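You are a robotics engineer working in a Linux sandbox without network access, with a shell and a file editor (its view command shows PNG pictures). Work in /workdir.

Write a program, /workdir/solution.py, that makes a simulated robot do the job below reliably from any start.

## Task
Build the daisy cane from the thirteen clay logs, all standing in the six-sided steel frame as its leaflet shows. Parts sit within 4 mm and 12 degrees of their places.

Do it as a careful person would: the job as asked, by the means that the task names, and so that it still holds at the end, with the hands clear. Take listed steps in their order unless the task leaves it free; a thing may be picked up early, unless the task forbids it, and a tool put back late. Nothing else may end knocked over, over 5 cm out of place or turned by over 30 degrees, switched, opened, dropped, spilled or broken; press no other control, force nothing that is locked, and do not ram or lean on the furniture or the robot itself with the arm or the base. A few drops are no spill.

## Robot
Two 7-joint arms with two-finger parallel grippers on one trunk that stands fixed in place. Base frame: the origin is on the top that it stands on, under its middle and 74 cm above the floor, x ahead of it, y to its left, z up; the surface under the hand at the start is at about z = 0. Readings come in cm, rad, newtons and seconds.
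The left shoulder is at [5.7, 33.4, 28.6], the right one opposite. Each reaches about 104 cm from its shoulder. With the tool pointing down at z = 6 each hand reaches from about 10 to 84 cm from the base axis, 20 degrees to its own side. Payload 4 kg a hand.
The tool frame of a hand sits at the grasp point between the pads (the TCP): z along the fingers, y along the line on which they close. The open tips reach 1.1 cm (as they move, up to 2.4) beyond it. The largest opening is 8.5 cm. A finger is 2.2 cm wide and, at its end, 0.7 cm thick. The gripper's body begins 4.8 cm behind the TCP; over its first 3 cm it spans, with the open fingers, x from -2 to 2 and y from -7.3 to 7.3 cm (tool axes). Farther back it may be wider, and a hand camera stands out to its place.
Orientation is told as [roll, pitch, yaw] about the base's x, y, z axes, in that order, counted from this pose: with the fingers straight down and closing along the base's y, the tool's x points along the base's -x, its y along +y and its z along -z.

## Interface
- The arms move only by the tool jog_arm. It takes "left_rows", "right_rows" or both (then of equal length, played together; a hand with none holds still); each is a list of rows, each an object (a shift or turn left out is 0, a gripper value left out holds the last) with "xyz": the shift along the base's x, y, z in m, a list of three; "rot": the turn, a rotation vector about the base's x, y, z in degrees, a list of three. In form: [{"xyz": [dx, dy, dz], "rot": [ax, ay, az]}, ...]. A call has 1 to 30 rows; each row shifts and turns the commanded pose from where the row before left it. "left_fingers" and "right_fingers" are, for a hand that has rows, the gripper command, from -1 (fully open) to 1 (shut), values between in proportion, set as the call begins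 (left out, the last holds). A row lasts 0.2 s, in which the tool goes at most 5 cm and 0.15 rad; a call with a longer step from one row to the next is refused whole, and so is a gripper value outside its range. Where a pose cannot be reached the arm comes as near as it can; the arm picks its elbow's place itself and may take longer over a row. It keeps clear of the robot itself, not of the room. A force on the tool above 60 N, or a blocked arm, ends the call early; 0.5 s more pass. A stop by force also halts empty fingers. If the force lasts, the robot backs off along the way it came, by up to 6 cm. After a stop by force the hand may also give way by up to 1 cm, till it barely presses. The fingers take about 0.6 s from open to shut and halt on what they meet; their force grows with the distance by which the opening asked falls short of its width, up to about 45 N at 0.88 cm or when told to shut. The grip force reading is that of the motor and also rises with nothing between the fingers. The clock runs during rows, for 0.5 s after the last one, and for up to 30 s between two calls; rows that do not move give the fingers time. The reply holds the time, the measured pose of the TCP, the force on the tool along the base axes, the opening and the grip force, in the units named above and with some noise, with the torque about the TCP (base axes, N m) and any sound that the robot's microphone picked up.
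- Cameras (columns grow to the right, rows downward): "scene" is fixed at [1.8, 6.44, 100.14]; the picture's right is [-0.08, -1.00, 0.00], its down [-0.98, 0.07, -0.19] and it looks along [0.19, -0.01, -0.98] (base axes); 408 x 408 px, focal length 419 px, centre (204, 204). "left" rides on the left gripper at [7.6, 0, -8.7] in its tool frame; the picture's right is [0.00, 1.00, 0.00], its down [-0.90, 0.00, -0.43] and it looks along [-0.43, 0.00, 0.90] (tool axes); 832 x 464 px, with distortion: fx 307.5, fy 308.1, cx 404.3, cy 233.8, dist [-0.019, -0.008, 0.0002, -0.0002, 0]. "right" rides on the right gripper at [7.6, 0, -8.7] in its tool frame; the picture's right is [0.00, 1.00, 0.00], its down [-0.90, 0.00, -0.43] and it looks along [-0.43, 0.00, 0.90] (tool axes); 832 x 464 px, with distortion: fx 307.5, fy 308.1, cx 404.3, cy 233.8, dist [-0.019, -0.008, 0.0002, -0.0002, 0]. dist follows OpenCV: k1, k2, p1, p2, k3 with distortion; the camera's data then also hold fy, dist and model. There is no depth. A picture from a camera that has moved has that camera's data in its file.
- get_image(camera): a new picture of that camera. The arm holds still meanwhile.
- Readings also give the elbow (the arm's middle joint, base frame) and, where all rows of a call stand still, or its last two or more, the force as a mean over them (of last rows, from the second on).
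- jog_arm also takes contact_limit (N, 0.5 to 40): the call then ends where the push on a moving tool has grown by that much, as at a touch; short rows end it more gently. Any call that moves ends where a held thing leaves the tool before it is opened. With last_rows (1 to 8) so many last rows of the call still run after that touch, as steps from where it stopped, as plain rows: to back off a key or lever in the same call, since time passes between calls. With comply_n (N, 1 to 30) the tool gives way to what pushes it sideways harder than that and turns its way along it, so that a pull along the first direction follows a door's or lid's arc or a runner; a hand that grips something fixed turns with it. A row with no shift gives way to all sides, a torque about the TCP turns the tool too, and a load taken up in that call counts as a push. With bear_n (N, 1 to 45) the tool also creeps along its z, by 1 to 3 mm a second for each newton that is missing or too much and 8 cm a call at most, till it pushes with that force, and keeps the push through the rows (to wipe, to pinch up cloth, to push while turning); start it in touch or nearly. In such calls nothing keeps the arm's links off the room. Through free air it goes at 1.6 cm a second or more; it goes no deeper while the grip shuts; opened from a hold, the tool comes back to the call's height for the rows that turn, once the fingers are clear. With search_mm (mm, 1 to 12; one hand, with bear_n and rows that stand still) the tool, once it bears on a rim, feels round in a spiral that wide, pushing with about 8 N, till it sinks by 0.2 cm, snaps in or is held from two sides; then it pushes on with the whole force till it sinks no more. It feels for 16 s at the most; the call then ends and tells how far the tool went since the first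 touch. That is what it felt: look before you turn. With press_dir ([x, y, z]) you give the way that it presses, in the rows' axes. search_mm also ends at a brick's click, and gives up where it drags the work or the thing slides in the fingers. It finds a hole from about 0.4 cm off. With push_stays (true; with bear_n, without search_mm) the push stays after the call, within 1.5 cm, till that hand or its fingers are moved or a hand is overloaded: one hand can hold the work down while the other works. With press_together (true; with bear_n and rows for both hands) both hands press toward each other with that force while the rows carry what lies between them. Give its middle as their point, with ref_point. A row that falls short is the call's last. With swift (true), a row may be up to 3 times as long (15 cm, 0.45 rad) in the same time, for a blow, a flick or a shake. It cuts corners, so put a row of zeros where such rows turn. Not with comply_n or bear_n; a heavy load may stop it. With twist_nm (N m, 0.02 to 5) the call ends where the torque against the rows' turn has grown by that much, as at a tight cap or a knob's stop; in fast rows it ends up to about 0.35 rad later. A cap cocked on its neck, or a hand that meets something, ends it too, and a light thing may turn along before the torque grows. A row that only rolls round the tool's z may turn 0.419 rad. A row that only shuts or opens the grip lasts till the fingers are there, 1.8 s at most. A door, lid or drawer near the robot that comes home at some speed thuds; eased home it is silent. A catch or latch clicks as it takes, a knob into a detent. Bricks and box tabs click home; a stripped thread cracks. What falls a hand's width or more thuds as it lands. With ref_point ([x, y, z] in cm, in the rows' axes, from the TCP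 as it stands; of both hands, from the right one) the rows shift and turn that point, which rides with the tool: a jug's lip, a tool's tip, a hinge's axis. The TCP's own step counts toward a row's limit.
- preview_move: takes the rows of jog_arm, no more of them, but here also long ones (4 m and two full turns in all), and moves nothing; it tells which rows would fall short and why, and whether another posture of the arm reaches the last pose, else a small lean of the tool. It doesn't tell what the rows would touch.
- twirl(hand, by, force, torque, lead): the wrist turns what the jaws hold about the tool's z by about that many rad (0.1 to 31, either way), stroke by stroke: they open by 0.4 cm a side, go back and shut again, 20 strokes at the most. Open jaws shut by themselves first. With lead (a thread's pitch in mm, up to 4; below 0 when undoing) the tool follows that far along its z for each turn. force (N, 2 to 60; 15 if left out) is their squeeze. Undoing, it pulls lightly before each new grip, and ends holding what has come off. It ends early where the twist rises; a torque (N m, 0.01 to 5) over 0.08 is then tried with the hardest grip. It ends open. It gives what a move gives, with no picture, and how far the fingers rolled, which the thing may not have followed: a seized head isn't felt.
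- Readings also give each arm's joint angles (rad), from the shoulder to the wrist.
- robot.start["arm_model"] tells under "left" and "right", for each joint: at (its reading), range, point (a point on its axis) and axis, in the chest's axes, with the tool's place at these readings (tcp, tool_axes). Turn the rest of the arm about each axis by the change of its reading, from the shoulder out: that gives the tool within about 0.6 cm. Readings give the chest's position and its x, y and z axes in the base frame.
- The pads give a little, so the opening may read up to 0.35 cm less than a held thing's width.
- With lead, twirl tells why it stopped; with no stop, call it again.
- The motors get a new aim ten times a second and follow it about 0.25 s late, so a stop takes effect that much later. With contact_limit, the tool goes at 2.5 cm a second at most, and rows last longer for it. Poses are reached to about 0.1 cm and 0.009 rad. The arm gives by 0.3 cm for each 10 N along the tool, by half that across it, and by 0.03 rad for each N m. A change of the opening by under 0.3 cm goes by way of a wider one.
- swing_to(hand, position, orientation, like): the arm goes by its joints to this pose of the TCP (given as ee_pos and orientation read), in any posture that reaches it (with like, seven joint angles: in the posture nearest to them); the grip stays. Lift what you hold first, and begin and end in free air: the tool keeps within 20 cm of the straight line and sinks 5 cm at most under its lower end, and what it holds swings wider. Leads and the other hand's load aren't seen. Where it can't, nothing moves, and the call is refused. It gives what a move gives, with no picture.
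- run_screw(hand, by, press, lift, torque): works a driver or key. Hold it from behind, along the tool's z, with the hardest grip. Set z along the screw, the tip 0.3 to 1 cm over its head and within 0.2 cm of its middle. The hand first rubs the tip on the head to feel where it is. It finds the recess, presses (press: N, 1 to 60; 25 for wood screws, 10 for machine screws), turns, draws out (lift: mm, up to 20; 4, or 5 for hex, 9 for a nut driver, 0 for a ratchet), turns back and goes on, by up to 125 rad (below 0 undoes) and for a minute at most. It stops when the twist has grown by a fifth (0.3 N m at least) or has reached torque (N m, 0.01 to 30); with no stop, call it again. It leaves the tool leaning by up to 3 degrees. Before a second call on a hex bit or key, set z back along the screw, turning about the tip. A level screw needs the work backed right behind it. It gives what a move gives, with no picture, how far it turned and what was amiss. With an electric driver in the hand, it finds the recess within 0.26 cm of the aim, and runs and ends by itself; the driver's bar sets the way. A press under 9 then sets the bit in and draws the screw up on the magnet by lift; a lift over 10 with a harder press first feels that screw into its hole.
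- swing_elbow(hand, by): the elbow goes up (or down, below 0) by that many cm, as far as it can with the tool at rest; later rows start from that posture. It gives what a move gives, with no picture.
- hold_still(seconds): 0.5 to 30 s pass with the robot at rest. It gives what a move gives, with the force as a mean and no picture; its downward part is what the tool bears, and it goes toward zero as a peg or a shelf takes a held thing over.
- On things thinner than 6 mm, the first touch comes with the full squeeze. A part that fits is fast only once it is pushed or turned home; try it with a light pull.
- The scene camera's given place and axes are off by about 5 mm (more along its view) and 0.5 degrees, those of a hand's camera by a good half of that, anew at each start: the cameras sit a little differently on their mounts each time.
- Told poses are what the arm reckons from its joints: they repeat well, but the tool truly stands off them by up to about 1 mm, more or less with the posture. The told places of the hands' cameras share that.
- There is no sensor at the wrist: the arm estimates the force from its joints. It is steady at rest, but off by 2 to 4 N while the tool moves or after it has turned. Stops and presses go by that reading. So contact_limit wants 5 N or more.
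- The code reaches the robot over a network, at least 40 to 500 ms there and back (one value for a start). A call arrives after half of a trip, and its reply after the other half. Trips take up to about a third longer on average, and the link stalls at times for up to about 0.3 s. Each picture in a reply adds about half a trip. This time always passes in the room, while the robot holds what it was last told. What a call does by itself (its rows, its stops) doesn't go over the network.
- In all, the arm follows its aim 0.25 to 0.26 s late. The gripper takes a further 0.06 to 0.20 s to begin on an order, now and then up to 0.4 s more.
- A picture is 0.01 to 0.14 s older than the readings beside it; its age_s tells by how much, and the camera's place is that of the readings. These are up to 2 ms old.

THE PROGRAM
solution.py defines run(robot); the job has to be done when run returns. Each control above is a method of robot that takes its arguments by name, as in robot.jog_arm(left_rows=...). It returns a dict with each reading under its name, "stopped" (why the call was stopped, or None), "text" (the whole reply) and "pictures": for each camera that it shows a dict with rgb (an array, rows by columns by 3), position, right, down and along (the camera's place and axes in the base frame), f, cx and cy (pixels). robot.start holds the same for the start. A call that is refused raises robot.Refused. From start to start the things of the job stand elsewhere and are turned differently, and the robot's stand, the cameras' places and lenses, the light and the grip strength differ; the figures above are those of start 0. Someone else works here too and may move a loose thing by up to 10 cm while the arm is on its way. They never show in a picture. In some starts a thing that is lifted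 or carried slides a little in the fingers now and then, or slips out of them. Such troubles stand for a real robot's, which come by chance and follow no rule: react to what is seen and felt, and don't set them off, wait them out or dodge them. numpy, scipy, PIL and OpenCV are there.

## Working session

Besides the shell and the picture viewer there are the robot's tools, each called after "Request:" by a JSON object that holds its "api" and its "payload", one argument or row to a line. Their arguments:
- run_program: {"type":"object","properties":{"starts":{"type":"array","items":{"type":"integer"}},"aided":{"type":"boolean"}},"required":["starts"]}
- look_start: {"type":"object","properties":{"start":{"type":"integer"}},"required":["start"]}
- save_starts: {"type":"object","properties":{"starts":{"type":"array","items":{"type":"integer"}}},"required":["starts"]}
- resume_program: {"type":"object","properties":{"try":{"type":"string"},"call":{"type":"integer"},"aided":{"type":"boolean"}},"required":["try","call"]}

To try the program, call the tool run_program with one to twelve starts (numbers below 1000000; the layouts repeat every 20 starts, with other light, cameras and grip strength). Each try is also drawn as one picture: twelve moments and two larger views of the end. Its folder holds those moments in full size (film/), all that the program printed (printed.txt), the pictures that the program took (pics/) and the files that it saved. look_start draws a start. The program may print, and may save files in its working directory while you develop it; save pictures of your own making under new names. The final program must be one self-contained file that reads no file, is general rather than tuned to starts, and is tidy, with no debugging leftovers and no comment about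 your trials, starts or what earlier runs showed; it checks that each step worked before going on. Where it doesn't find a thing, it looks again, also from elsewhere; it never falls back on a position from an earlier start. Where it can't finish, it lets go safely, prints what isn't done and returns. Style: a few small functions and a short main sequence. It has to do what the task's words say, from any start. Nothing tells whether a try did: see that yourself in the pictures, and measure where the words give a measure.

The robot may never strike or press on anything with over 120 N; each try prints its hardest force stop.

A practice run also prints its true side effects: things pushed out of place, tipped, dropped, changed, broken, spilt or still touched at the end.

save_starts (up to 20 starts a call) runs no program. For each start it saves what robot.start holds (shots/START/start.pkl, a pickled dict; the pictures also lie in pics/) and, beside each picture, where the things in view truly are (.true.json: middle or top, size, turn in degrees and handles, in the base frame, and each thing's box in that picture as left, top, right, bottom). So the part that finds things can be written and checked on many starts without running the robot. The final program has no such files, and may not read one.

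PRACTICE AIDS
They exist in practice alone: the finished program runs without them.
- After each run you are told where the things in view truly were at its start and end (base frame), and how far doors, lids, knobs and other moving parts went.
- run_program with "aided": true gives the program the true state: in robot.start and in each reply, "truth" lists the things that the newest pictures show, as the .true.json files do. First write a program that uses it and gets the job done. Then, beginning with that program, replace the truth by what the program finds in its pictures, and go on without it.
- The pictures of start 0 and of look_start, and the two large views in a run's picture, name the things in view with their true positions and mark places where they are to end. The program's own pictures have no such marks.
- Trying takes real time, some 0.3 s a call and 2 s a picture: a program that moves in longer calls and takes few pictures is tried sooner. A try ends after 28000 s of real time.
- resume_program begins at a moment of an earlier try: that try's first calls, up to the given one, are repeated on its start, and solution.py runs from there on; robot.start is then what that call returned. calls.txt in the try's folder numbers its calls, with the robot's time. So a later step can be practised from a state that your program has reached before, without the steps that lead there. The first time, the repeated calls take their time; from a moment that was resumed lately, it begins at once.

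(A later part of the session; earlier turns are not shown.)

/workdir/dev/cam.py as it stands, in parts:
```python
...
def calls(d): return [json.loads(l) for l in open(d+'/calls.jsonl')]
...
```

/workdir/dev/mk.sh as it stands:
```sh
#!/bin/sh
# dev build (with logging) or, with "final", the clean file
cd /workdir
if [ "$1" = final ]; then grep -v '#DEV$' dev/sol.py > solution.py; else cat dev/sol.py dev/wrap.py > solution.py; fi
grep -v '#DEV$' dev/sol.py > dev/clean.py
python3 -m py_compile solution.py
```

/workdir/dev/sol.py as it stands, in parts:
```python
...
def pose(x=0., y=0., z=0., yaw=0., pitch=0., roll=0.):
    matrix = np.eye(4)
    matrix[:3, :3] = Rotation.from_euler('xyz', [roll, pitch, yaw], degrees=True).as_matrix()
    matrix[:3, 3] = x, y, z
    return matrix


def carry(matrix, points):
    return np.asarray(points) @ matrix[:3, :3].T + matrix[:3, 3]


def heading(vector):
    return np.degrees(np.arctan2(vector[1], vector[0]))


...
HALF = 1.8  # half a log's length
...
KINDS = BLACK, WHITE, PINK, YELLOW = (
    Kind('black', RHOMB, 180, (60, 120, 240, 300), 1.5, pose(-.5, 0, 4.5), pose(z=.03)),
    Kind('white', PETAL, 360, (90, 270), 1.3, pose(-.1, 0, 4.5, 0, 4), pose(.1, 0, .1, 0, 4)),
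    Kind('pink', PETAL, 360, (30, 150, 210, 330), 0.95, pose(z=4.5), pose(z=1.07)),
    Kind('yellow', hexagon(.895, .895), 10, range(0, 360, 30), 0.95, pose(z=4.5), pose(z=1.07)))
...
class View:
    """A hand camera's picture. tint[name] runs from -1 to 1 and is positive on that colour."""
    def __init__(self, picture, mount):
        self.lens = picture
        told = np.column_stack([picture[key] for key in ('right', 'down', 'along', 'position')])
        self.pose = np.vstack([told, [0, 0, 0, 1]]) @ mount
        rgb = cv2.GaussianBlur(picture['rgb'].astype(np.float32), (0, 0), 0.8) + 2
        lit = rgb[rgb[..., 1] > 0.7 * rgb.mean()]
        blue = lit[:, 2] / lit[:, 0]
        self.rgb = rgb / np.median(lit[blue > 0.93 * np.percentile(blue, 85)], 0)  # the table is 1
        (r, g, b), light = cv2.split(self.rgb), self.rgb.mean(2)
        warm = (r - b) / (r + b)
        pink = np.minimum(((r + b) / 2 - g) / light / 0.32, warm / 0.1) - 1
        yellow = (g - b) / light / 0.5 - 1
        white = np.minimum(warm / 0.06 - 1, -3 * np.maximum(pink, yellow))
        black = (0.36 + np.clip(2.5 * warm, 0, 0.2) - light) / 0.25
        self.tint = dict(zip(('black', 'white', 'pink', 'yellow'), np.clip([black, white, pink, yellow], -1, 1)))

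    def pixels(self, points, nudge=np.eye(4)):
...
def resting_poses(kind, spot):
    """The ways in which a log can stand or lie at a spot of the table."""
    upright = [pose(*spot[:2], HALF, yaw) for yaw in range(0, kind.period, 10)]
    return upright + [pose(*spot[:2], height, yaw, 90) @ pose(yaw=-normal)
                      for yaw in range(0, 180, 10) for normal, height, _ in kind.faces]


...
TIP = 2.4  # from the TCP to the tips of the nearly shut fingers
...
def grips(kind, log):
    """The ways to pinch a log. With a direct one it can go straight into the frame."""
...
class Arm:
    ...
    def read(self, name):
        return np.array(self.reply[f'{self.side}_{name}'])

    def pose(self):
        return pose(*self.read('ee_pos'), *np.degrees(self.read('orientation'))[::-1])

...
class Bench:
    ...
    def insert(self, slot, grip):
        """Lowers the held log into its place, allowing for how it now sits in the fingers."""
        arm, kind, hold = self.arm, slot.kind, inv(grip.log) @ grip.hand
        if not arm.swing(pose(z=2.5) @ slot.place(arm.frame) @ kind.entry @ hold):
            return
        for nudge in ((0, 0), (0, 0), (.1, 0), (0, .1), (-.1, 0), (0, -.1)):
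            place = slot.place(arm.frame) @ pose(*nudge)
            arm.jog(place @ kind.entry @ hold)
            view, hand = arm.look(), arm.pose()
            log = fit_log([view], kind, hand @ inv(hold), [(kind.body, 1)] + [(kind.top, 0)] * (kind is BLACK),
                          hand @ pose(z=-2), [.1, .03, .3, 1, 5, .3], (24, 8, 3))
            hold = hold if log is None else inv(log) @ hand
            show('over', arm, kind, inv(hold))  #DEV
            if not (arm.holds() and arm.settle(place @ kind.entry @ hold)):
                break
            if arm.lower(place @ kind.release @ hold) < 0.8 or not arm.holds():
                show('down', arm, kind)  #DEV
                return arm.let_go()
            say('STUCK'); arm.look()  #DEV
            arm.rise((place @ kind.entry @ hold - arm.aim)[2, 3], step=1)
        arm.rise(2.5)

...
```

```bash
    for s in [s for s in shots(d) if s['side']==side]:
        tag=s['tag'].split('_')[-1]; nm=d[-7:]+' '+s['tag']
        if tag=='survey':
            v=View(loadpic(s['file']),m); r=spot_frame(v); R.append(('frame',[*(r[:2,3]-F[:2]),heading(r[:,0])],nm))
            for g in sightings(v,f):
                if min([norm(g.spot-t['centre']) for t in s['truth'] if g.kind.name in t['name']]+[9])>1.2: print('false',nm,g.kind.name,(g.spot-F)[:2].round(),round(g.bare,2))
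        if tag not in('look','pre'): continue
        k=SLOTS[int(s['tag'].split('_')[0])].kind; pic=loadpic(s['file']); v=View(pic,m); H=pose(*s['state']['ee_pos'],*np.degrees(s['state']['orientation'])[::-1])
        R.append(('drift'+d[-2:]+side,carry(inv(H),pic['position']),nm)) if d.endswith('16') else 0
        p=pic['position'] if tag=='look' else H[:3,3]
        t=[t for t in s['truth'] if k.name in t['name'] and norm((t['centre']-p)[:2])<.6]
        if not t: continue
        t=t[0]; T=pose(*t['centre'],t['yaw']); t0=time.time()
        if tag=='look':
            G=sightings(v,f); c=[g for g in G if g.kind is k and norm(g.spot-T[:3,3])<1]
            for g in G:
                if norm(g.spot-T[:3,3])<6 and min([norm(g.spot-t['centre']) for t in s['truth'] if g.kind.name in t['name']]+[9])>1.2: print('false near',nm,g.kind.name,(g.spot-T[:3,3])[:2],round(g.bare,2))
            if not c: print('MISS',nm); continue
            recognise(v,k,c[0].spot)
        else:
            l=pose(*np.random.uniform(-.2,.2,2))@T
            fit_log([v],k,l,[(k.body,1)],pose(*l[:3,3]),[.2,.2,0,3],(14,5,3))
        L,seen,cov=LAST[0]
        R.append((tag+k.name,[*(inv(H)@(L-T))[:2,3],wrap(heading(L[:,0])-t['yaw'],k.period),L[2,2],seen,cov,time.time()-t0],nm))
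    return R
import multiprocessing as mp
R=sum(mp.Pool(2).map(work,list(CAL.items())),[])
for k in sorted({r[0] for r in R}):
    v=np.array([r[1] for r in R if r[0]==k]); print(k,len(v),'med',np.median(v,0),'sd',v.std(0)[:3],'min',v.min(0),'max',v.max(0)[:3])
EOF
OMP_NUM_THREADS=1 python3 dev/u1.py; python3 --version
```

```text
false start11 survey black [3. 9.] 0.71
false near start11 3_look white [ 0.06 -0.04] 0.79
false near start11 4_look white [ 0.06 -0.03] 1.0
false near start11 5_look white [ 0.07 -0.05] 1.0
false start11 survey black [ 3. 29.] 0.53
false start11 survey black [ 3. 34.] 0.53
false near start11 0_look white [0.08 0.06] 0.88
false near start11 1_look white [0.15 0.04] 0.91
false near start11 2_look white [0.07 0.03] 0.94
false near start12 1_look white [0.07 0.15] 0.91
false near start12 1_look white [-4.31 -3.33] 0.75
false near start12 2_look white [0.2  0.11] 0.97
false near start12 3_look white [0.18 0.13] 0.93
false near start12 4_look white [0.15 0.05] 1.0
false start12 survey black [-10. -25.] 0.68
false start12 survey black [ 3. 29.] 0.53
false start12 survey black [ 3. 34.] 0.53
false start12 survey black [ 3. 39.] 0.53
false near start12 0_look white [0.06 0.17] 0.82
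false near start12 5_look white [0.1 0.2] 0.91
false start16 survey white [14. -6.] 1.0
false near start16 0_look white [-0.06  0.09] 0.98
false near start16 1_look white [-0.08  0.05] 1.0
false near start16 2_look white [-0.05  0.08] 0.9
false near start16 3_look white [-0.01  0.12] 0.95
false near start16 4_look white [-0.1   0.07] 1.0
false near start16 5_look white [-0.11  0.17] 1.0
false start16 survey black [ 3. 29.] 0.53
false start16 survey black [ 3. 39.] 0.53
false _start8 survey white [-21.   1.] 1.0
false _start8 survey black [-21.   0.] 0.7
false near _start8 4_look white [-0.02 -0.03] 0.86
false _start8 survey black [ 2. 29.] 0.53
false _start8 survey black [ 2. 34.] 0.53
false near _start8 0_look white [0.02 0.1 ] 1.0
false near _start8 1_look white [-0.01  0.09] 1.0
false near _start8 2_look white [0.03 0.03] 1.0
false near _start8 3_look white [0.11 0.07] 0.85
false near _start8 5_look white [0.01 0.07] 1.0
false start10 survey black [ -0. -30.] 0.7
false start10 survey black [ 2. 29.] 0.55
false start10 survey black [ 2. 34.] 0.53
false start10 survey black [ 2. 39.] 0.53
false near start10 0_look white [-0.05  0.02] 0.85
false near start10 1_look white [-0.01  0.06] 0.86
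false near start10 1_look white [5.36 0.11] 0.61
false near start10 2_look white [-0.1   0.05] 0.64
false near start10 3_look white [-0.04  0.11] 0.96
false near start10 4_look white [ 0.01 -0.03] 0.75
false near start10 5_look white [-0.06 -0.01] 0.84
false start13 survey black [-9. -0.] 0.79
false start13 survey black [ 4. 14.] 0.77
false near start13 1_look white [-0.03 -0.11] 0.97
false near start13 5_look white [-0.15 -0.21] 0.56
false start13 survey black [-9.  0.] 0.71
false start13 survey black [ -4. -23.] 0.7
false start13 survey black [ 3. 29.] 0.53
false near start13 0_look white [-0.    0.06] 1.0
false near start13 2_look white [0.01 0.01] 0.93
false near start13 2_look white [-5.38  1.08] 0.77
false near start13 3_look white [-0.01 -0.02] 1.0
false near start13 4_look white [-0.07 -0.01] 0.99
false start17 survey black [-18.   6.] 0.79
false start17 survey black [ -9. -17.] 0.69
false near start17 3_look white [-0.14 -0.01] 0.88
false near start17 4_look white [-0.07  0.04] 0.93
false near start17 5_look white [-0.15  0.03] 0.91
false start17 survey black [ 3. 29.] 0.53
false start17 survey black [ 3. 34.] 0.53
false near start17 0_look white [0.09 0.06] 0.9
false near start17 1_look white [0.07 0.07] 0.79
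false near start17 2_look white [0.06 0.11] 1.0
false near _start9 3_look white [ 0.06 -0.03] 1.0
false _start9 survey black [ 3. 29.] 0.52
false _start9 survey black [ 3. 34.] 0.53
false _start9 survey black [ 3. 39.] 0.54
false near _start9 0_look white [0.09 0.01] 0.87
false near _start9 1_look white [0.04 0.  ] 0.85
false near _start9 2_look white [ 0.06 -0.03] 1.0
false near _start9 4_look white [-0.02 -0.08] 0.98
false near _start9 5_look white [0.08 0.01] 0.78
drift16left 8 med [-7.64 -0.    8.62] sd [0.02 0.02 0.02] min [-7.67 -0.04  8.6 ] max [-7.6   0.02  8.66]
drift16right 20 med [-7.65  0.03  8.7 ] sd [0.06 0.06 0.03] min [-7.73 -0.11  8.64] max [-7.55  0.07  8.76]
frame 16 med [0.06 0.1  0.  ] sd [0.11 0.08 0.  ] min [-0.17 -0.08  0.  ] max [0.17 0.19 0.  ]
lookblack 48 med [ 0.01 -0.02  0.15  1.    0.97  0.86  0.17] sd [0.07 0.07 0.85] min [-0.13 -0.17 -2.82  1.    0.86  0.66  0.12] max [0.17 0.17 1.96]
lookpink 23 med [ 0.03 -0.03 -0.05  1.    0.92  0.51  0.24] sd [0.06 0.06 0.94] min [-0.11 -0.12 -1.87  1.    0.9   0.48  0.19] max [0.1  0.12 1.21]
lookwhite 24 med [ 0.01  0.02 -0.01  1.    0.94  0.82  0.26] sd [0.07 0.09 0.64] min [-0.12 -0.16 -1.45  1.    0.9   0.66  0.2 ] max [0.13 0.19 1.37]
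lookyellow 8 med [0.06 0.01 1.39 1.   0.95 0.76 0.2 ] sd [0.05 0.05 2.33] min [-0.1  -0.07 -1.45  1.    0.93  0.73  0.14] max [0.09 0.11 4.94]
preblack 47 med [-0.    0.03 -0.11  1.    0.96  0.76  0.03] sd [0.06 0.08 0.5 ] min [-0.15 -0.19 -1.05  1.    0.84  0.59  0.02] max [0.14 0.18 1.1 ]
prepink 23 med [-0.01  0.03 -0.1   1.    0.92  0.64  0.04] sd [0.06 0.05 0.41] min [-0.16 -0.12 -1.27  1.    0.86  0.6   0.03] max [0.09 0.1  0.61]
prewhite 24 med [-0.05 -0.01 -0.15  1.    0.85  0.68  0.04] sd [0.08 0.07 0.65] min [-0.13 -0.11 -1.38  1.    0.74  0.43  0.03] max [0.14 0.15 1.31]
preyellow 7 med [-0.06  0.05 -0.2   1.    0.93  0.71  0.03] sd [0.06 0.04 1.  ] min [-0.12 -0.03 -1.57  1.    0.89  0.63  0.02] max [0.07 0.1  1.1 ]
Python 3.13.15
```

```bash
cd /workdir && python3 - <<'EOF'
import re
s=open('dev/sol.py').read()
s=s.replace("""        white = np.minimum(warm / 0.06 - 1, -3 * np.maximum(pink, yellow))
        black = (0.36 + np.clip(2.5 * warm, 0, 0.2) - light) / 0.25
""","""        black = (0.36 + np.clip(2.5 * warm, 0, 0.2) - light) / 0.25
        white = np.min([warm / 0.06 - 1, -3 * pink, -3 * yellow, 10 * light - 3.6], 0)
""")
open('dev/sol.py','w').write(s)
s=open('dev/u1.py').read()
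s=s.replace("'drift'+d[-2:]+side","'drift'+tag+side").replace("if min([norm(g.spot-t['centre']) for t in s['truth'] if g.kind.name in t['name']]+[9])>1.2: print('false',","if g.bare>.8 and min([norm(g.spot-t['centre']) for t in s['truth'] if g.kind.name in t['name']]+[9])>1.2: print('false',")
open('dev/u1.py','w').write(s)
EOF
OMP_NUM_THREADS=1 python3 dev/u1.py; python3 - <<'EOF'
import sys; sys.path.insert(0,'/workdir/dev')
from cam import *
from sol import *
for i in (0,5,16):
    s=pickle.load(open(f'/workdir/shots/{i}/start.pkl','rb'))
    for side in('left','right'):
        H=pose(*s[side+'_ee_pos'],*np.degrees(s[side+'_orientation'])[::-1]); C=inv(H)@View(s['pictures'][side],np.eye(4)).pose
        print(C[:3,3].round(3),C[:3,2].round(4),C[:3,0].round(4))
C=calls('/workdir/runs/011_start16')
for c in C[48:64]: print(c['n'],c['call'],c['stack'],c['t'],c['state'].get('ee_pos'),c['state'].get('orientation'))
EOF
```

```text
false start16 survey white [14. -6.] 1.0
false near start16 3_look white [-0.1   0.26] 0.81
false _start8 survey white [-21.   1.] 1.0
driftlookleft 4 med [-7.65  0.    8.62] sd [0.01 0.02 0.02] min [-7.67 -0.02  8.6 ] max [-7.63  0.02  8.66]
driftlookright 10 med [-7.65 -0.02  8.68] sd [0.06 0.05 0.04] min [-7.73 -0.11  8.64] max [-7.57  0.05  8.76]
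driftpreleft 4 med [-7.61 -0.02  8.63] sd [0.02 0.02 0.02] min [-7.64 -0.04  8.61] max [-7.6   0.01  8.66]
driftpreright 10 med [-7.64  0.05  8.7 ] sd [0.06 0.05 0.01] min [-7.72 -0.08  8.69] max [-7.55  0.07  8.72]
frame 16 med [0.06 0.1  0.  ] sd [0.11 0.08 0.  ] min [-0.17 -0.08  0.  ] max [0.17 0.19 0.  ]
lookblack 48 med [ 0.01 -0.02  0.15  1.    0.97  0.86  0.18] sd [0.07 0.07 0.85] min [-0.13 -0.17 -2.82  1.    0.86  0.66  0.13] max [0.17 0.17 1.96]
lookpink 23 med [ 0.03 -0.03 -0.05  1.    0.92  0.51  0.3 ] sd [0.06 0.06 0.94] min [-0.11 -0.12 -1.87  1.    0.9   0.48  0.23] max [0.1  0.12 1.21]
lookwhite 24 med [ 0.01  0.02 -0.01  1.    0.94  0.82  0.28] sd [0.07 0.09 0.64] min [-0.12 -0.16 -1.45  1.    0.9   0.66  0.2 ] max [0.13 0.19 1.37]
lookyellow 8 med [0.06 0.01 1.39 1.   0.95 0.76 0.21] sd [0.05 0.05 2.33] min [-0.1  -0.07 -1.45  1.    0.93  0.73  0.16] max [0.09 0.11 4.94]
preblack 47 med [-0.01  0.03 -0.01  1.    0.96  0.76  0.03] sd [0.07 0.08 0.46] min [-0.16 -0.2  -1.09  1.    0.85  0.59  0.02] max [0.13 0.18 1.05]
prepink 23 med [-0.01  0.04 -0.2   1.    0.92  0.63  0.05] sd [0.06 0.05 0.5 ] min [-0.14 -0.11 -0.88  1.    0.87  0.61  0.03] max [0.08 0.11 0.94]
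prewhite 24 med [-0.05 -0.   -0.15  1.    0.86  0.68  0.05] sd [0.08 0.07 0.56] min [-0.13 -0.11 -1.5   1.    0.75  0.43  0.03] max [0.15 0.14 0.8 ]
preyellow 7 med [-0.05  0.05  0.32  1.    0.93  0.71  0.03] sd [0.06 0.04 1.04] min [-0.11 -0.03 -1.3   1.    0.9   0.63  0.02] max [0.07 0.1  1.62]
[-7.623 -0.025  8.635] [ 4.298e-01 -7.000e-04 -9.030e-01] [-1.e-04  1.e+00 -7.e-04]
[-7.767e+00 -3.000e-03  8.694e+00] [ 4.315e-01  6.000e-04 -9.021e-01] [-4.e-04  1.e+00  5.e-04]
[-7.63 -0.02  8.63] [ 0.43    0.0011 -0.9028] [0.     1.     0.0013]
[-7.773e+00  4.000e-03  8.696e+00] [ 0.4297  0.0024 -0.903 ] [-0.0013  1.      0.002 ]
[-7.643 -0.055  8.635] [ 4.303e-01  4.000e-04 -9.027e-01] [2.e-04 1.e+00 6.e-04]
[-7.67   0.067  8.7  ] [ 4.314e-01  3.000e-04 -9.022e-01] [-9.e-04  1.e+00 -0.e+00]
49 swing_to ['swing'] 169.7 [28.41, 9.63, 13.03] [0.0, 0.0, 1.396]
50 jog_arm ['jog'] 171.4 [28.43, 9.58, 7.02] [0.002, 0.002, 1.396]
51 jog_arm ['jog', 'settle'] 172.7 [28.42, 9.59, 7.05] [0.0, 0.002, 1.396]
52 jog_arm ['jog', 'look'] 174.0 [28.42, 9.59, 7.05] [0.002, 0.002, 1.396]
53 get_image ['look'] None None None
54 jog_arm ['jog'] 176.3 [28.38, 9.52, 4.99] [0.002, 0.002, 1.396]
55 jog_arm ['jog'] 178.1 [28.38, 9.52, 5.0] [0.002, 0.002, 1.396]
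56 jog_arm ['jog', 'look'] 179.6 [28.39, 9.52, 5.0] [0.002, 0.002, 1.396]
57 get_image ['look'] None None None
58 jog_arm ['jog'] 182.1 [28.34, 9.58, 12.49] [0.0, 0.002, 1.396]
59 swing_to ['swing'] 184.5 [35.66, -3.49, 12.72] [-0.002, 0.002, 1.568]
60 jog_arm ['jog', 'settle'] 185.8 [35.68, -3.47, 10.23] [-0.002, 0.002, 1.568]
61 jog_arm ['jog', 'look'] 187.1 [35.69, -3.46, 10.22] [-0.002, 0.002, 1.568]
62 get_image ['look'] None None None
63 jog_arm ['jog'] 192.0 [36.04, -3.2, 5.97] [-0.002, 0.002, 1.568]
64 jog_arm ['jog'] 193.6 [36.06, -3.18, 5.98] [-0.002, 0.002, 1.568]
```

```bash
cd /workdir && sed -i 's/\[.1, .03, .3, 1, 5, .3\]/[.12, .1, .3, 1, 5, .3]/' dev/sol.py && dev/mk.sh && python3 -m pyflakes solution.py 2>&1 | head; OMP_NUM_THREADS=1 python3 - <<'EOF'
import sys; sys.path.insert(0,'/workdir/dev')
from clean import *
for k in KINDS:
    print(k.name,[(round(g.width,2)) for g in grips(k,pose(30,0,HALF)) if g.direct][:4],len(list(grips(k,pose(30,0,HALF)))))
    for l in resting_poses(k,np.array([30,0]))[-len(k.faces):][:3]:
        print('   ',[(round(g.width,2),round(heading((g.hand[2,2],-g.hand[2,0]))),carry(inv(g.log)@g.hand,[0,0,-TIP]).round(1).tolist()) for g in grips(k,l)])
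EOF
```

```text
python3.13: No module named pyflakes
black [np.float64(1.45), np.float64(1.45), np.float64(1.45), np.float64(1.45)] 72
    [(np.float64(2.23), 60, [-0.4, -0.2, -0.3]), (np.float64(2.23), -30, [-0.0, -0.0, -0.3]), (np.float64(2.23), -30, [-0.0, 0.0, -0.3]), (np.float64(2.23), 60, [-0.4, 0.2, -0.3])]
    [(np.float64(2.23), 60, [0.4, -0.2, -0.3]), (np.float64(2.23), -30, [0.0, -0.0, -0.3]), (np.float64(2.23), -30, [0.0, 0.0, -0.3]), (np.float64(2.23), 60, [0.4, 0.2, -0.3])]
    [(np.float64(2.23), -30, [0.0, 0.0, -0.3]), (np.float64(2.23), 60, [0.4, 0.2, -0.3]), (np.float64(2.23), 60, [0.4, -0.2, -0.3]), (np.float64(2.23), -30, [0.0, -0.0, -0.3])]
white [np.float64(2.76), np.float64(2.76)] 72
    [(np.float64(2.39), 60, [0.2, 0.0, -0.3]), (np.float64(2.39), -30, [0.6, 0.0, -0.3]), (np.float64(2.39), 60, [0.2, 0.0, -0.3]), (np.float64(2.39), -30, [0.6, 0.0, -0.3])]
    [(np.float64(2.71), 60, [-0.1, -0.1, -0.3]), (np.float64(2.71), -30, [0.1, 0.2, -0.3]), (np.float64(2.71), -30, [0.1, -0.2, -0.3]), (np.float64(2.71), 60, [-0.1, 0.1, -0.3])]
    [(np.float64(2.71), 60, [-0.0, -0.0, -0.3]), (np.float64(2.71), -30, [-0.2, 0.3, -0.3]), (np.float64(2.71), -30, [-0.2, -0.3, -0.3]), (np.float64(2.71), 60, [-0.0, 0.0, -0.3])]
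pink [np.float64(2.15), np.float64(2.15), np.float64(2.15), np.float64(2.15)] 72
    [(np.float64(2.39), 60, [0.2, 0.0, -0.3]), (np.float64(2.39), -30, [0.6, 0.0, -0.3]), (np.float64(2.39), 60, [0.2, 0.0, -0.3]), (np.float64(2.39), -30, [0.6, 0.0, -0.3])]
    [(np.float64(2.71), 60, [-0.1, -0.1, -0.3]), (np.float64(2.71), -30, [0.1, 0.2, -0.3]), (np.float64(2.71), -30, [0.1, -0.2, -0.3]), (np.float64(2.71), 60, [-0.1, 0.1, -0.3])]
    [(np.float64(2.71), 60, [-0.0, -0.0, -0.3]), (np.float64(2.71), -30, [-0.2, 0.3, -0.3]), (np.float64(2.71), -30, [-0.2, -0.3, -0.3]), (np.float64(2.71), 60, [-0.0, 0.0, -0.3])]
yellow [np.float64(1.79), np.float64(1.79), np.float64(1.79), np.float64(1.79)] 72
    [(np.float64(1.79), 60, [-0.3, 0.0, -0.3]), (np.float64(1.79), -30, [0.1, 0.0, -0.3]), (np.float64(1.79), 60, [-0.3, 0.0, -0.3]), (np.float64(1.79), -30, [0.1, 0.0, -0.3])]
    [(np.float64(1.79), 60, [-0.1, -0.2, -0.3]), (np.float64(1.79), -30, [0.1, 0.1, -0.3]), (np.float64(1.79), -30, [0.1, -0.1, -0.3]), (np.float64(1.79), 60, [-0.1, 0.2, -0.3])]
    [(np.float64(1.79), 60, [0.1, -0.2, -0.3]), (np.float64(1.79), -30, [-0.1, 0.1, -0.3]), (np.float64(1.79), -30, [-0.1, -0.1, -0.3]), (np.float64(1.79), 60, [0.1, 0.2, -0.3])]
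```

Request:
{"api": "run_program", "payload": {
  "starts": [16],
  "aided": true
}}

```text
start 16: the program ran to its end; ended at 1223 s after 462 calls; force stops 0; side effects: none; picture: runs/012_start16/film.png
truly, at the start (base frame, cm): black filler log middle [43.9, -18.0, 1.8], turned -84.0 degrees; black filler log middle [35.0, 16.9, 1.8], turned -135.0 degrees; black filler log middle [31.1, -28.7, 1.8], turned 9.0 degrees; black filler log middle [41.0, -36.2, 1.8], turned -90.0 degrees; black filler log middle [28.4, 9.6, 1.8], turned 20.0 degrees; black filler log middle [44.9, 7.9, 1.8], turned -119.0 degrees; white petal log middle [46.7, 3.0, 1.8], turned -70.0 degrees; pink petal log middle [33.4, -21.3, 1.8], turned 113.0 degrees; white petal log middle [16.0, 1.2, 1.8], turned -179.0 degrees; pink petal log middle [21.8, -9.8, 1.8], turned 39.0 degrees; white petal log middle [10.8, 0.1, 1.8], turned 62.0 degrees; pink petal log middle [38.2, -22.7, 1.8], turned -93.0 degrees; round yellow log middle [47.3, -11.4, 1.8], turned -24.0 degrees; cane leaflet middle [61.6, -7.8, 13.3], turned -91.0 degrees; steel cane frame middle [33.0, -5.0, 1.1], turned -90.0 degrees; slotted rail middle [35.5, 25.5, 1.0], turned 0.0 degrees
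truly, at the end (base frame, cm): black filler log middle [33.0, -1.6, 2.7], turned -92.0 degrees; black filler log middle [33.1, -8.5, 2.7], turned 90.0 degrees; black filler log middle [29.9, -6.7, 2.7], turned -149.0 degrees; black filler log middle [29.9, -3.2, 2.7], turned -30.0 degrees; black filler log middle [36.1, -3.2, 2.7], turned 29.0 degrees; black filler log middle [36.0, -6.8, 2.7], turned 150.0 degrees; white petal log middle [34.3, -3.0, 2.7], turned 61.0 degrees; pink petal log middle [31.8, -6.9, 2.7], turned -117.0 degrees; white petal log middle [34.3, -7.1, 2.7], turned -60.0 degrees; pink petal log middle [31.9, -2.9, 2.7], turned 120.0 degrees; white petal log middle [30.6, -4.9, 2.7], turned -178.0 degrees; pink petal log middle [35.4, -5.0, 2.7], turned 1.0 degrees; round yellow log middle [33.1, -5.0, 2.7], turned -26.0 degrees
The cane is built.
{'STUCK': 1}
```

```bash
cd /workdir && sed -e 's/array(//g; s/np.float64//g; s/  */ /g' runs/012_start16/log.txt | grep -v 'grip \|lift \|recognise' | cut -c1-170
```

```text
[8] frame [ 0.05 33.19 -4.95 0. 0. ]
[23] CAL right [32.92 -4.91] 0.1 [-0.03 -0.25 -0.26] 0.77
[29] frame [ 0.05 33.01 -4.82 0. 0. ]
[44] CAL left [33.05 -5.01] 0.0 [-0.05 0.27 -0.35] 0.81
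[44] * 0 black 
[50] PICK black [28.5 9.5 1.8] [20 0 0]
[50] way left True -0.2 [80 0 0] 1.45
[57] fit pick 0.95 0.72 ([ 0.02, -0.11, 0. ]), 1, 0)
[64] fit insert 0.63 0.94 ([-0.07, -0.07, -0. ]), 1, 5)
[64] over 223.9 ([ 0.07, -0.02, -2.88]), 'tilt', 5) w 1.44 16.0 est [ 0. 0.05 -2.88] [4.2 0. ]
[69] down 234.5 ([ 0.08, 0.02, -2.92]), 'tilt', 1) w 1.44 15.7
[78] placed 0.3/0.1
[78] * 1 black 
[84] PICK black [45. 7.9 1.8] [60 0 0]
[84] way left True -0.3 [0 0 0] 1.45
[88] fit pick 0.93 0.76 ([ 0.05, -0.01, 0. ]), -1, 0)
[95] fit insert 0.65 0.83 ([ 0.05, 0.03, -0.03]), -1, 0)
[95] over 312.4 ([-0.03, -0.05, -2.7 ]), 'tilt', 0) w 1.47 16.3 est [-0.06 0. -2.73] [-0.8 0.1]
[97] STOP jog_arm ['lower', 'insert', 'fill'] stopped in row 15 (left hand): the force on the tool changed None [36.07, -6.87, 6.42]
[97] short [-0.06 0.03 1. ]
[97] STUCK
[103] fit insert 0.64 0.86 ([0.07, 0. , 0.03]), 0, 1)
[103] over 324.8 ([-0.04, -0.07, -2.73]), 'tilt', 1) w 1.47 15.9 est [-0.05 0.01 -2.7 ] [-0.5 0.1]
[108] down 335.0 ([-0.04, -0.06, -2.73]), 'tilt', 1) w 1.47 16.1
[117] placed 0.2/0.1 0.4/0.2
[117] * 2 black 
[123] PICK black [35.1 16.9 1.8] [44 0 0]
[123] way left True -0.1 [104 0 0] 1.45
[127] fit pick 0.92 0.83 ([ 0.13, -0.02, 0. ]), 1, 0)
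[134] fit insert 0.61 0.86 ([-0.03, -0.05, 0.07]), 1, 0)
[134] over 410.6 ([-0.02, 0.03, -2.72]), 'tilt', 0) w 1.44 14.8 est [-0.02 -0.02 -2.65] [-0.4 0. ]
[136] down 416.9 ([ 0.01, 0.03, -2.68]), 'tilt', 1) w 1.44 15.7
[145] placed 0.2/0.1 0.3/0.2 0.2/0.3
[145] * 3 black 
[151] PICK black [ 31.1 -28.8 1.8] [9 0 0]
[151] way left True 1.4 [-51 0 0] 1.45
[156] fit pick 0.96 0.7 ([-0.04, -0.03, 0. ]), 0, 0)
[163] fit insert 0.59 1.0 ([ 0.12, -0.08, -0.03]), -1, 0)
[163] over 475.6 ([ 0.15, 0.01, -2.67]), 'tilt', 0) w 1.47 16.1 est [ 0.01 0.02 -2.7 ] [1.3 0. ]
[165] down 481.9 ([ 0.16, 0.04, -2.71]), 'tilt', 1) w 1.47 16.1
[174] placed 0.3/0.1 0.2/0.2 0.4/0.3 0.2/0.2
[174] * 4 black 
[180] PICK black [ 41. -36.2 1.8] [90 0 0]
[180] way right True 0.7 [-30 0 0] 1.45
[187] fit pick 0.92 0.64 ([-0.08, 0.16, 0. ]), 0, 0)
[194] fit insert 0.58 0.85 ([ 0.1 , 0.21, -0.24]), 0, 0)
[194] over 558.8 ([ 0.11, -0.06, -2.6 ]), 'tilt', 0) w 1.44 16.5 est [ 0.3 0.07 -2.84] [0.2 0. ]
[199] down 569.2 ([ 0.13, -0.08, -2.69]), 'tilt', 0) w 1.44 16.0
[208] placed 0.1/0.1 0.3/0.2 0.2/0.3 0.1/0.2 0.5/0.5
[208] * 5 black 
[214] PICK black [ 43.8 -17.9 1.8] [95 0 0]
[214] way right True -0.4 [35 0 0] 1.45
[221] fit pick 0.92 0.86 ([-0.07, 0.12, 0. ]), 1, 0)
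[228] fit insert 0.51 0.99 ([ 0. , 0.12, -0.09]), 0, 0)
[228] over 641.8 ([-0.08, -0.02, -2.72]), 'tilt', 0) w 1.47 15.8 est [-0.02 0.08 -2.81] [5.3 0.1]
[230] down 647.9 ([-0.02, -0.11, -2.69]), 'tilt', 5) w 1.47 15.9
[239] placed 0.1/0.1 0.2/0.2 0.2/0.3 0.2/0.2 0.4/0.5 0.4/0.3
[239] * 6 white 
[248] PICK white [46.6 3.1 1.8] [-70 0 0]
[248] way right True -0.2 [20 0 0] 2.76
[252] fit pick 0.77 0.43 ([-0.14, 0.11, 0. ]), -1, 0)
[259] fit insert 0.7 0.79 ([-0.08, 0.16, -0.05]), 0, 5)
[259] over 724.0 ([-0.16, 0.06, -2.99]), 'tilt', 5) w 2.76 13.1 est [-0.02 -0.04 -3.04] [-1.6 -0. ]
[263] down 732.7 ([-0.21, 0.02, -3.02]), 'tilt', 4) w 2.76 13.1
[272] placed 0.0/0.1 0.1/0.2 0.2/0.3 0.2/0.2 0.3/0.5 0.2/0.3 0.3/0.3
[272] * 7 white 
[281] PICK white [15.9 1.3 1.8] [-179 0 0]
[281] way right True -0.6 [91 0 0] 2.76
[285] fit pick 0.85 0.65 ([-0.13, 0.04, 0. ]), 0, 0)
[292] fit insert 0.62 0.84 ([-0.1 , 0.05, -0.06]), 0, 4)
[292] over 824.5 ([-0.08, -0. , -2.92]), 'tilt', 4) w 2.76 13.2 est [-0.02 -0.1 -2.98] [1.3 0.1]
[294] down 830.7 ([-0.15, 0.05, -2.87]), 'tilt', 4) w 2.76 13.6
[303] placed 0.2/0.1 0.2/0.2 0.2/0.3 0.2/0.2 0.3/0.5 0.8/0.3 0.4/0.3 0.2/0.2
[303] * 8 white 
[309] PICK white [10.8 0.2 1.8] [61 0 0]
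[309] way right True -0.2 [151 0 0] 2.76
[316] fit pick 0.85 0.55 ([-0.07, 0.05, 0. ]), -1, 0)
[323] fit insert 0.67 0.8 ([-0.02, -0.02, -0.19]), -1, 3)
[323] over 899.2 ([-0.05, 0.01, -2.89]), 'tilt', 3) w 2.76 13.1 est [-0.03 -0.03 -3.07] [1.9 0. ]
[328] down 909.5 ([-0.03, 0.09, -2.83]), 'tilt', 5) w 2.76 13.3
[337] placed 0.2/0.1 0.2/0.2 0.2/0.3 0.2/0.2 0.1/0.1 0.8/0.3 0.3/0.3 0.2/0.2 0.4/0.3
[337] * 9 pink 
[343] PICK pink [ 38.1 -22.6 1.8] [-93 0 0]
[343] way right True -0.4 [-63 0 0] 2.15
[347] fit pick 0.92 0.61 ([-0.08, 0.1 , 0. ]), 0, 0)
[354] fit insert 0.81 0.74 ([ 0.01, 0.15, -0.12]), 0, 0)
[354] over 975.6 ([ 0.09, -0.1 , -3.26]), 'tilt', 0) w 2.17 16.4 est [ 0.17 0.02 -3.38] [1. 0.]
[359] down 985.1 ([ 0.1 , -0.12, -3.2 ]), 'tilt', 1) w 2.17 16.0
[368] placed 0.2/0.1 0.3/0.2 0.6/0.3 0.2/0.2 0.2/0.1 0.4/0.3 0.3/0.3 0.1/0.2 0.3/0.3 0.1/0.1
[368] * 10 pink 
[374] PICK pink [21.7 -9.7 1.8] [40 0 0]
[374] way left True 0.2 [-170 0 0] 2.15
[384] fit pick 0.92 0.67 ([ 0.15, -0.07, 0. ]), 0, 0)
[391] fit insert 0.82 0.7 ([ 0.05, -0.03, -0.1 ]), 0, 0)
[391] over 1056.3 ([-0.02, -0.1 , -3.22]), 'tilt', 0) w 2.17 16.5 est [ 0.01 -0.05 -3.32] [0.2 0.1]
[393] down 1062.0 ([-0.01, -0.1 , -3.27]), 'tilt', 0) w 2.17 16.0
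[402] placed 0.3/0.1 0.3/0.2 0.3/0.3 0.3/0.2 0.2/0.1 0.8/0.4 0.3/0.3 0.2/0.2 0.3/0.2 0.1/0.1 0.6/0.7
[402] * 11 pink 
[408] PICK pink [ 33.5 -21.3 1.8] [112 0 0]
[408] way left True -0.7 [-38 0 0] 2.15
[412] fit pick 0.92 0.64 ([ 0.1, -0. , 0. ]), -1, 0)
[419] fit insert 0.77 0.71 ([-0.01, -0.07, -0.02]), -1, 0)
[419] over 1126.1 ([ 0.1 , 0.09, -3.36]), 'tilt', 0) w 2.17 16.3 est [ 0.02 0.1 -3.38] [-0.7 0. ]
[421] down 1131.8 ([ 0.02, 0.07, -3.36]), 'tilt', 1) w 2.17 15.8
[430] placed 0.2/0.1 0.4/0.2 0.2/0.3 0.1/0.2 0.3/0.1 0.7/0.4 0.5/0.3 0.3/0.2 0.2/0.3 0.2/0.1 0.8/0.7 0.6/0.7
[430] * 12 yellow 
[436] PICK yellow [ 47.3 -11.4 1.8] [0 0 0]
[436] way left True -0.0 [0 0 0] 1.79
[440] fit pick 0.92 0.71 ([ 0.01, -0.01, 0. ]), 4, 0)
[447] fit insert 0.84 0.72 ([ 0.04, -0.08, -0.1 ]), 4, 0)
[447] over 1190.4 ([-0.08, 0.08, -3.19]), 'tilt', 0) w 1.78 16.1 est [-0.04 -0. -3.29] [-0.2 0.1]
[449] down 1196.0 ([ 0.02, -0.02, -3.2 ]), 'tilt', 0) w 1.78 16.2
[458] placed 0.3/0.1 0.4/0.2 0.2/0.3 0.3/0.2 0.2/0.1 0.8/0.4 0.3/0.3 0.1/0.2 0.4/0.3 0.1/0.1 0.1/0.3 0.5/0.5 0.2/0.3
[462] cpu 24
```

View /workdir/runs/012_start16/film.png

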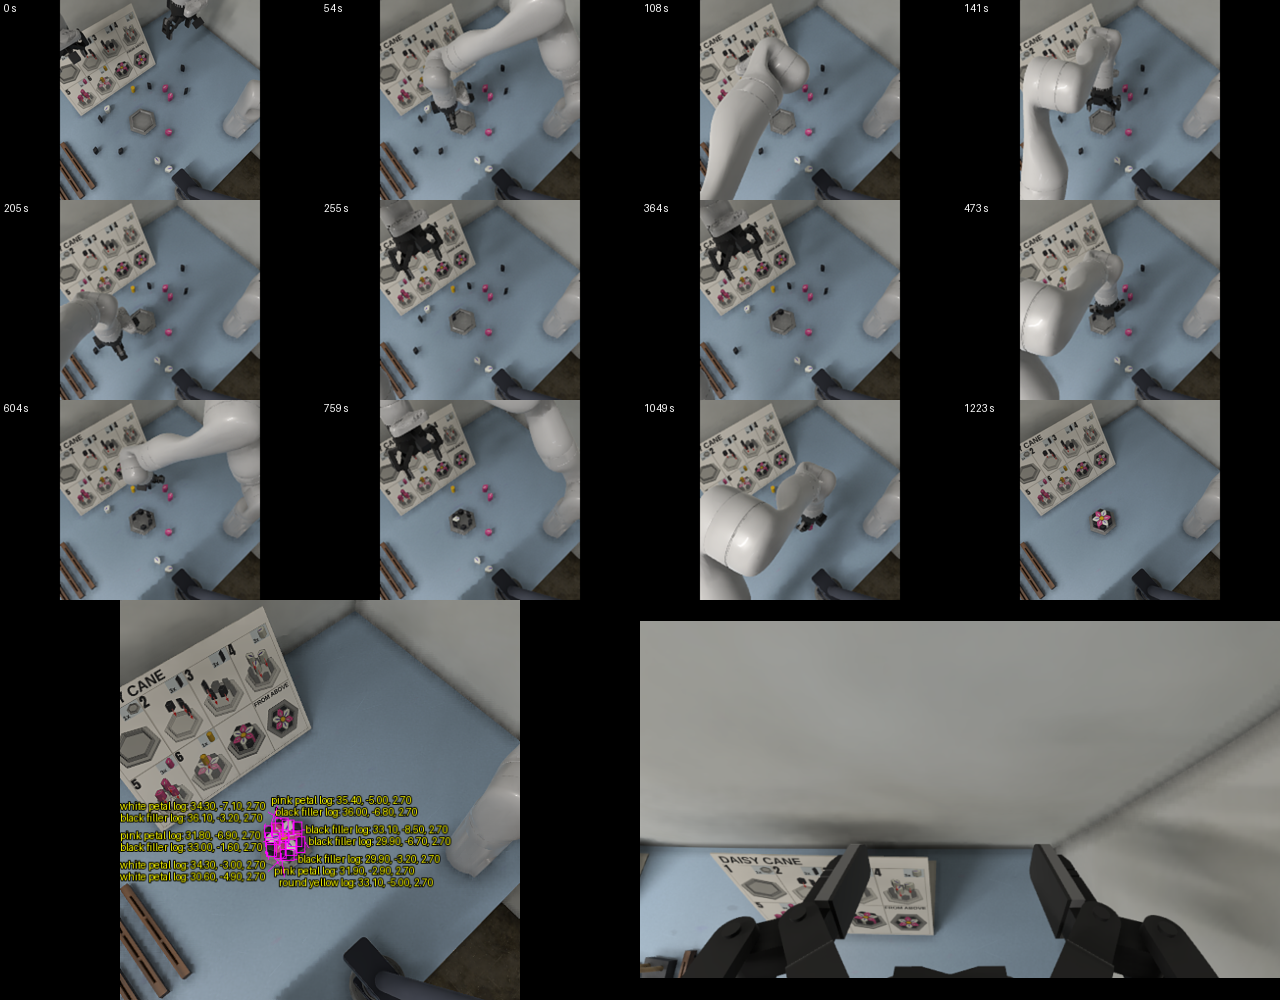

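```bash
cd /workdir && cat > dev/lg.sh <<'EOF'
#!/bin/sh
# lg.sh run from to
awk -v a=$2 -v b=$3 '{n=substr($1,2)+0} n>=a && n<=b' /workdir/runs/$1/log.txt | sed -e 's/array(//g; s/np.float64//g; s/  */ /g; s/stopped in row//; s/the force on the tool changed/F/; s/[(),]//g' | tr -d "'" | cut -c1-190
EOF
cat > dev/sum.sh <<'EOF'
#!/bin/sh
cd /workdir/runs
for d in $1_*; do echo "== $d $(grep placed $d/log.txt | tail -1 | cut -d' ' -f5-)"; grep -E 'STUCK|DROP|MISSED|ASIDE|AGAIN|REFUSED|STRAY|PRESS' $d/log.txt | sed -E 's/ STOP//; s/\* [0-9]+ [a-z]+//' | awk '{printf "%s%s ",$2,$1} END{if(NR)print ""}' | cut -c1-400; done
EOF
chmod +x dev/*.sh
```

```text
(no output)
```

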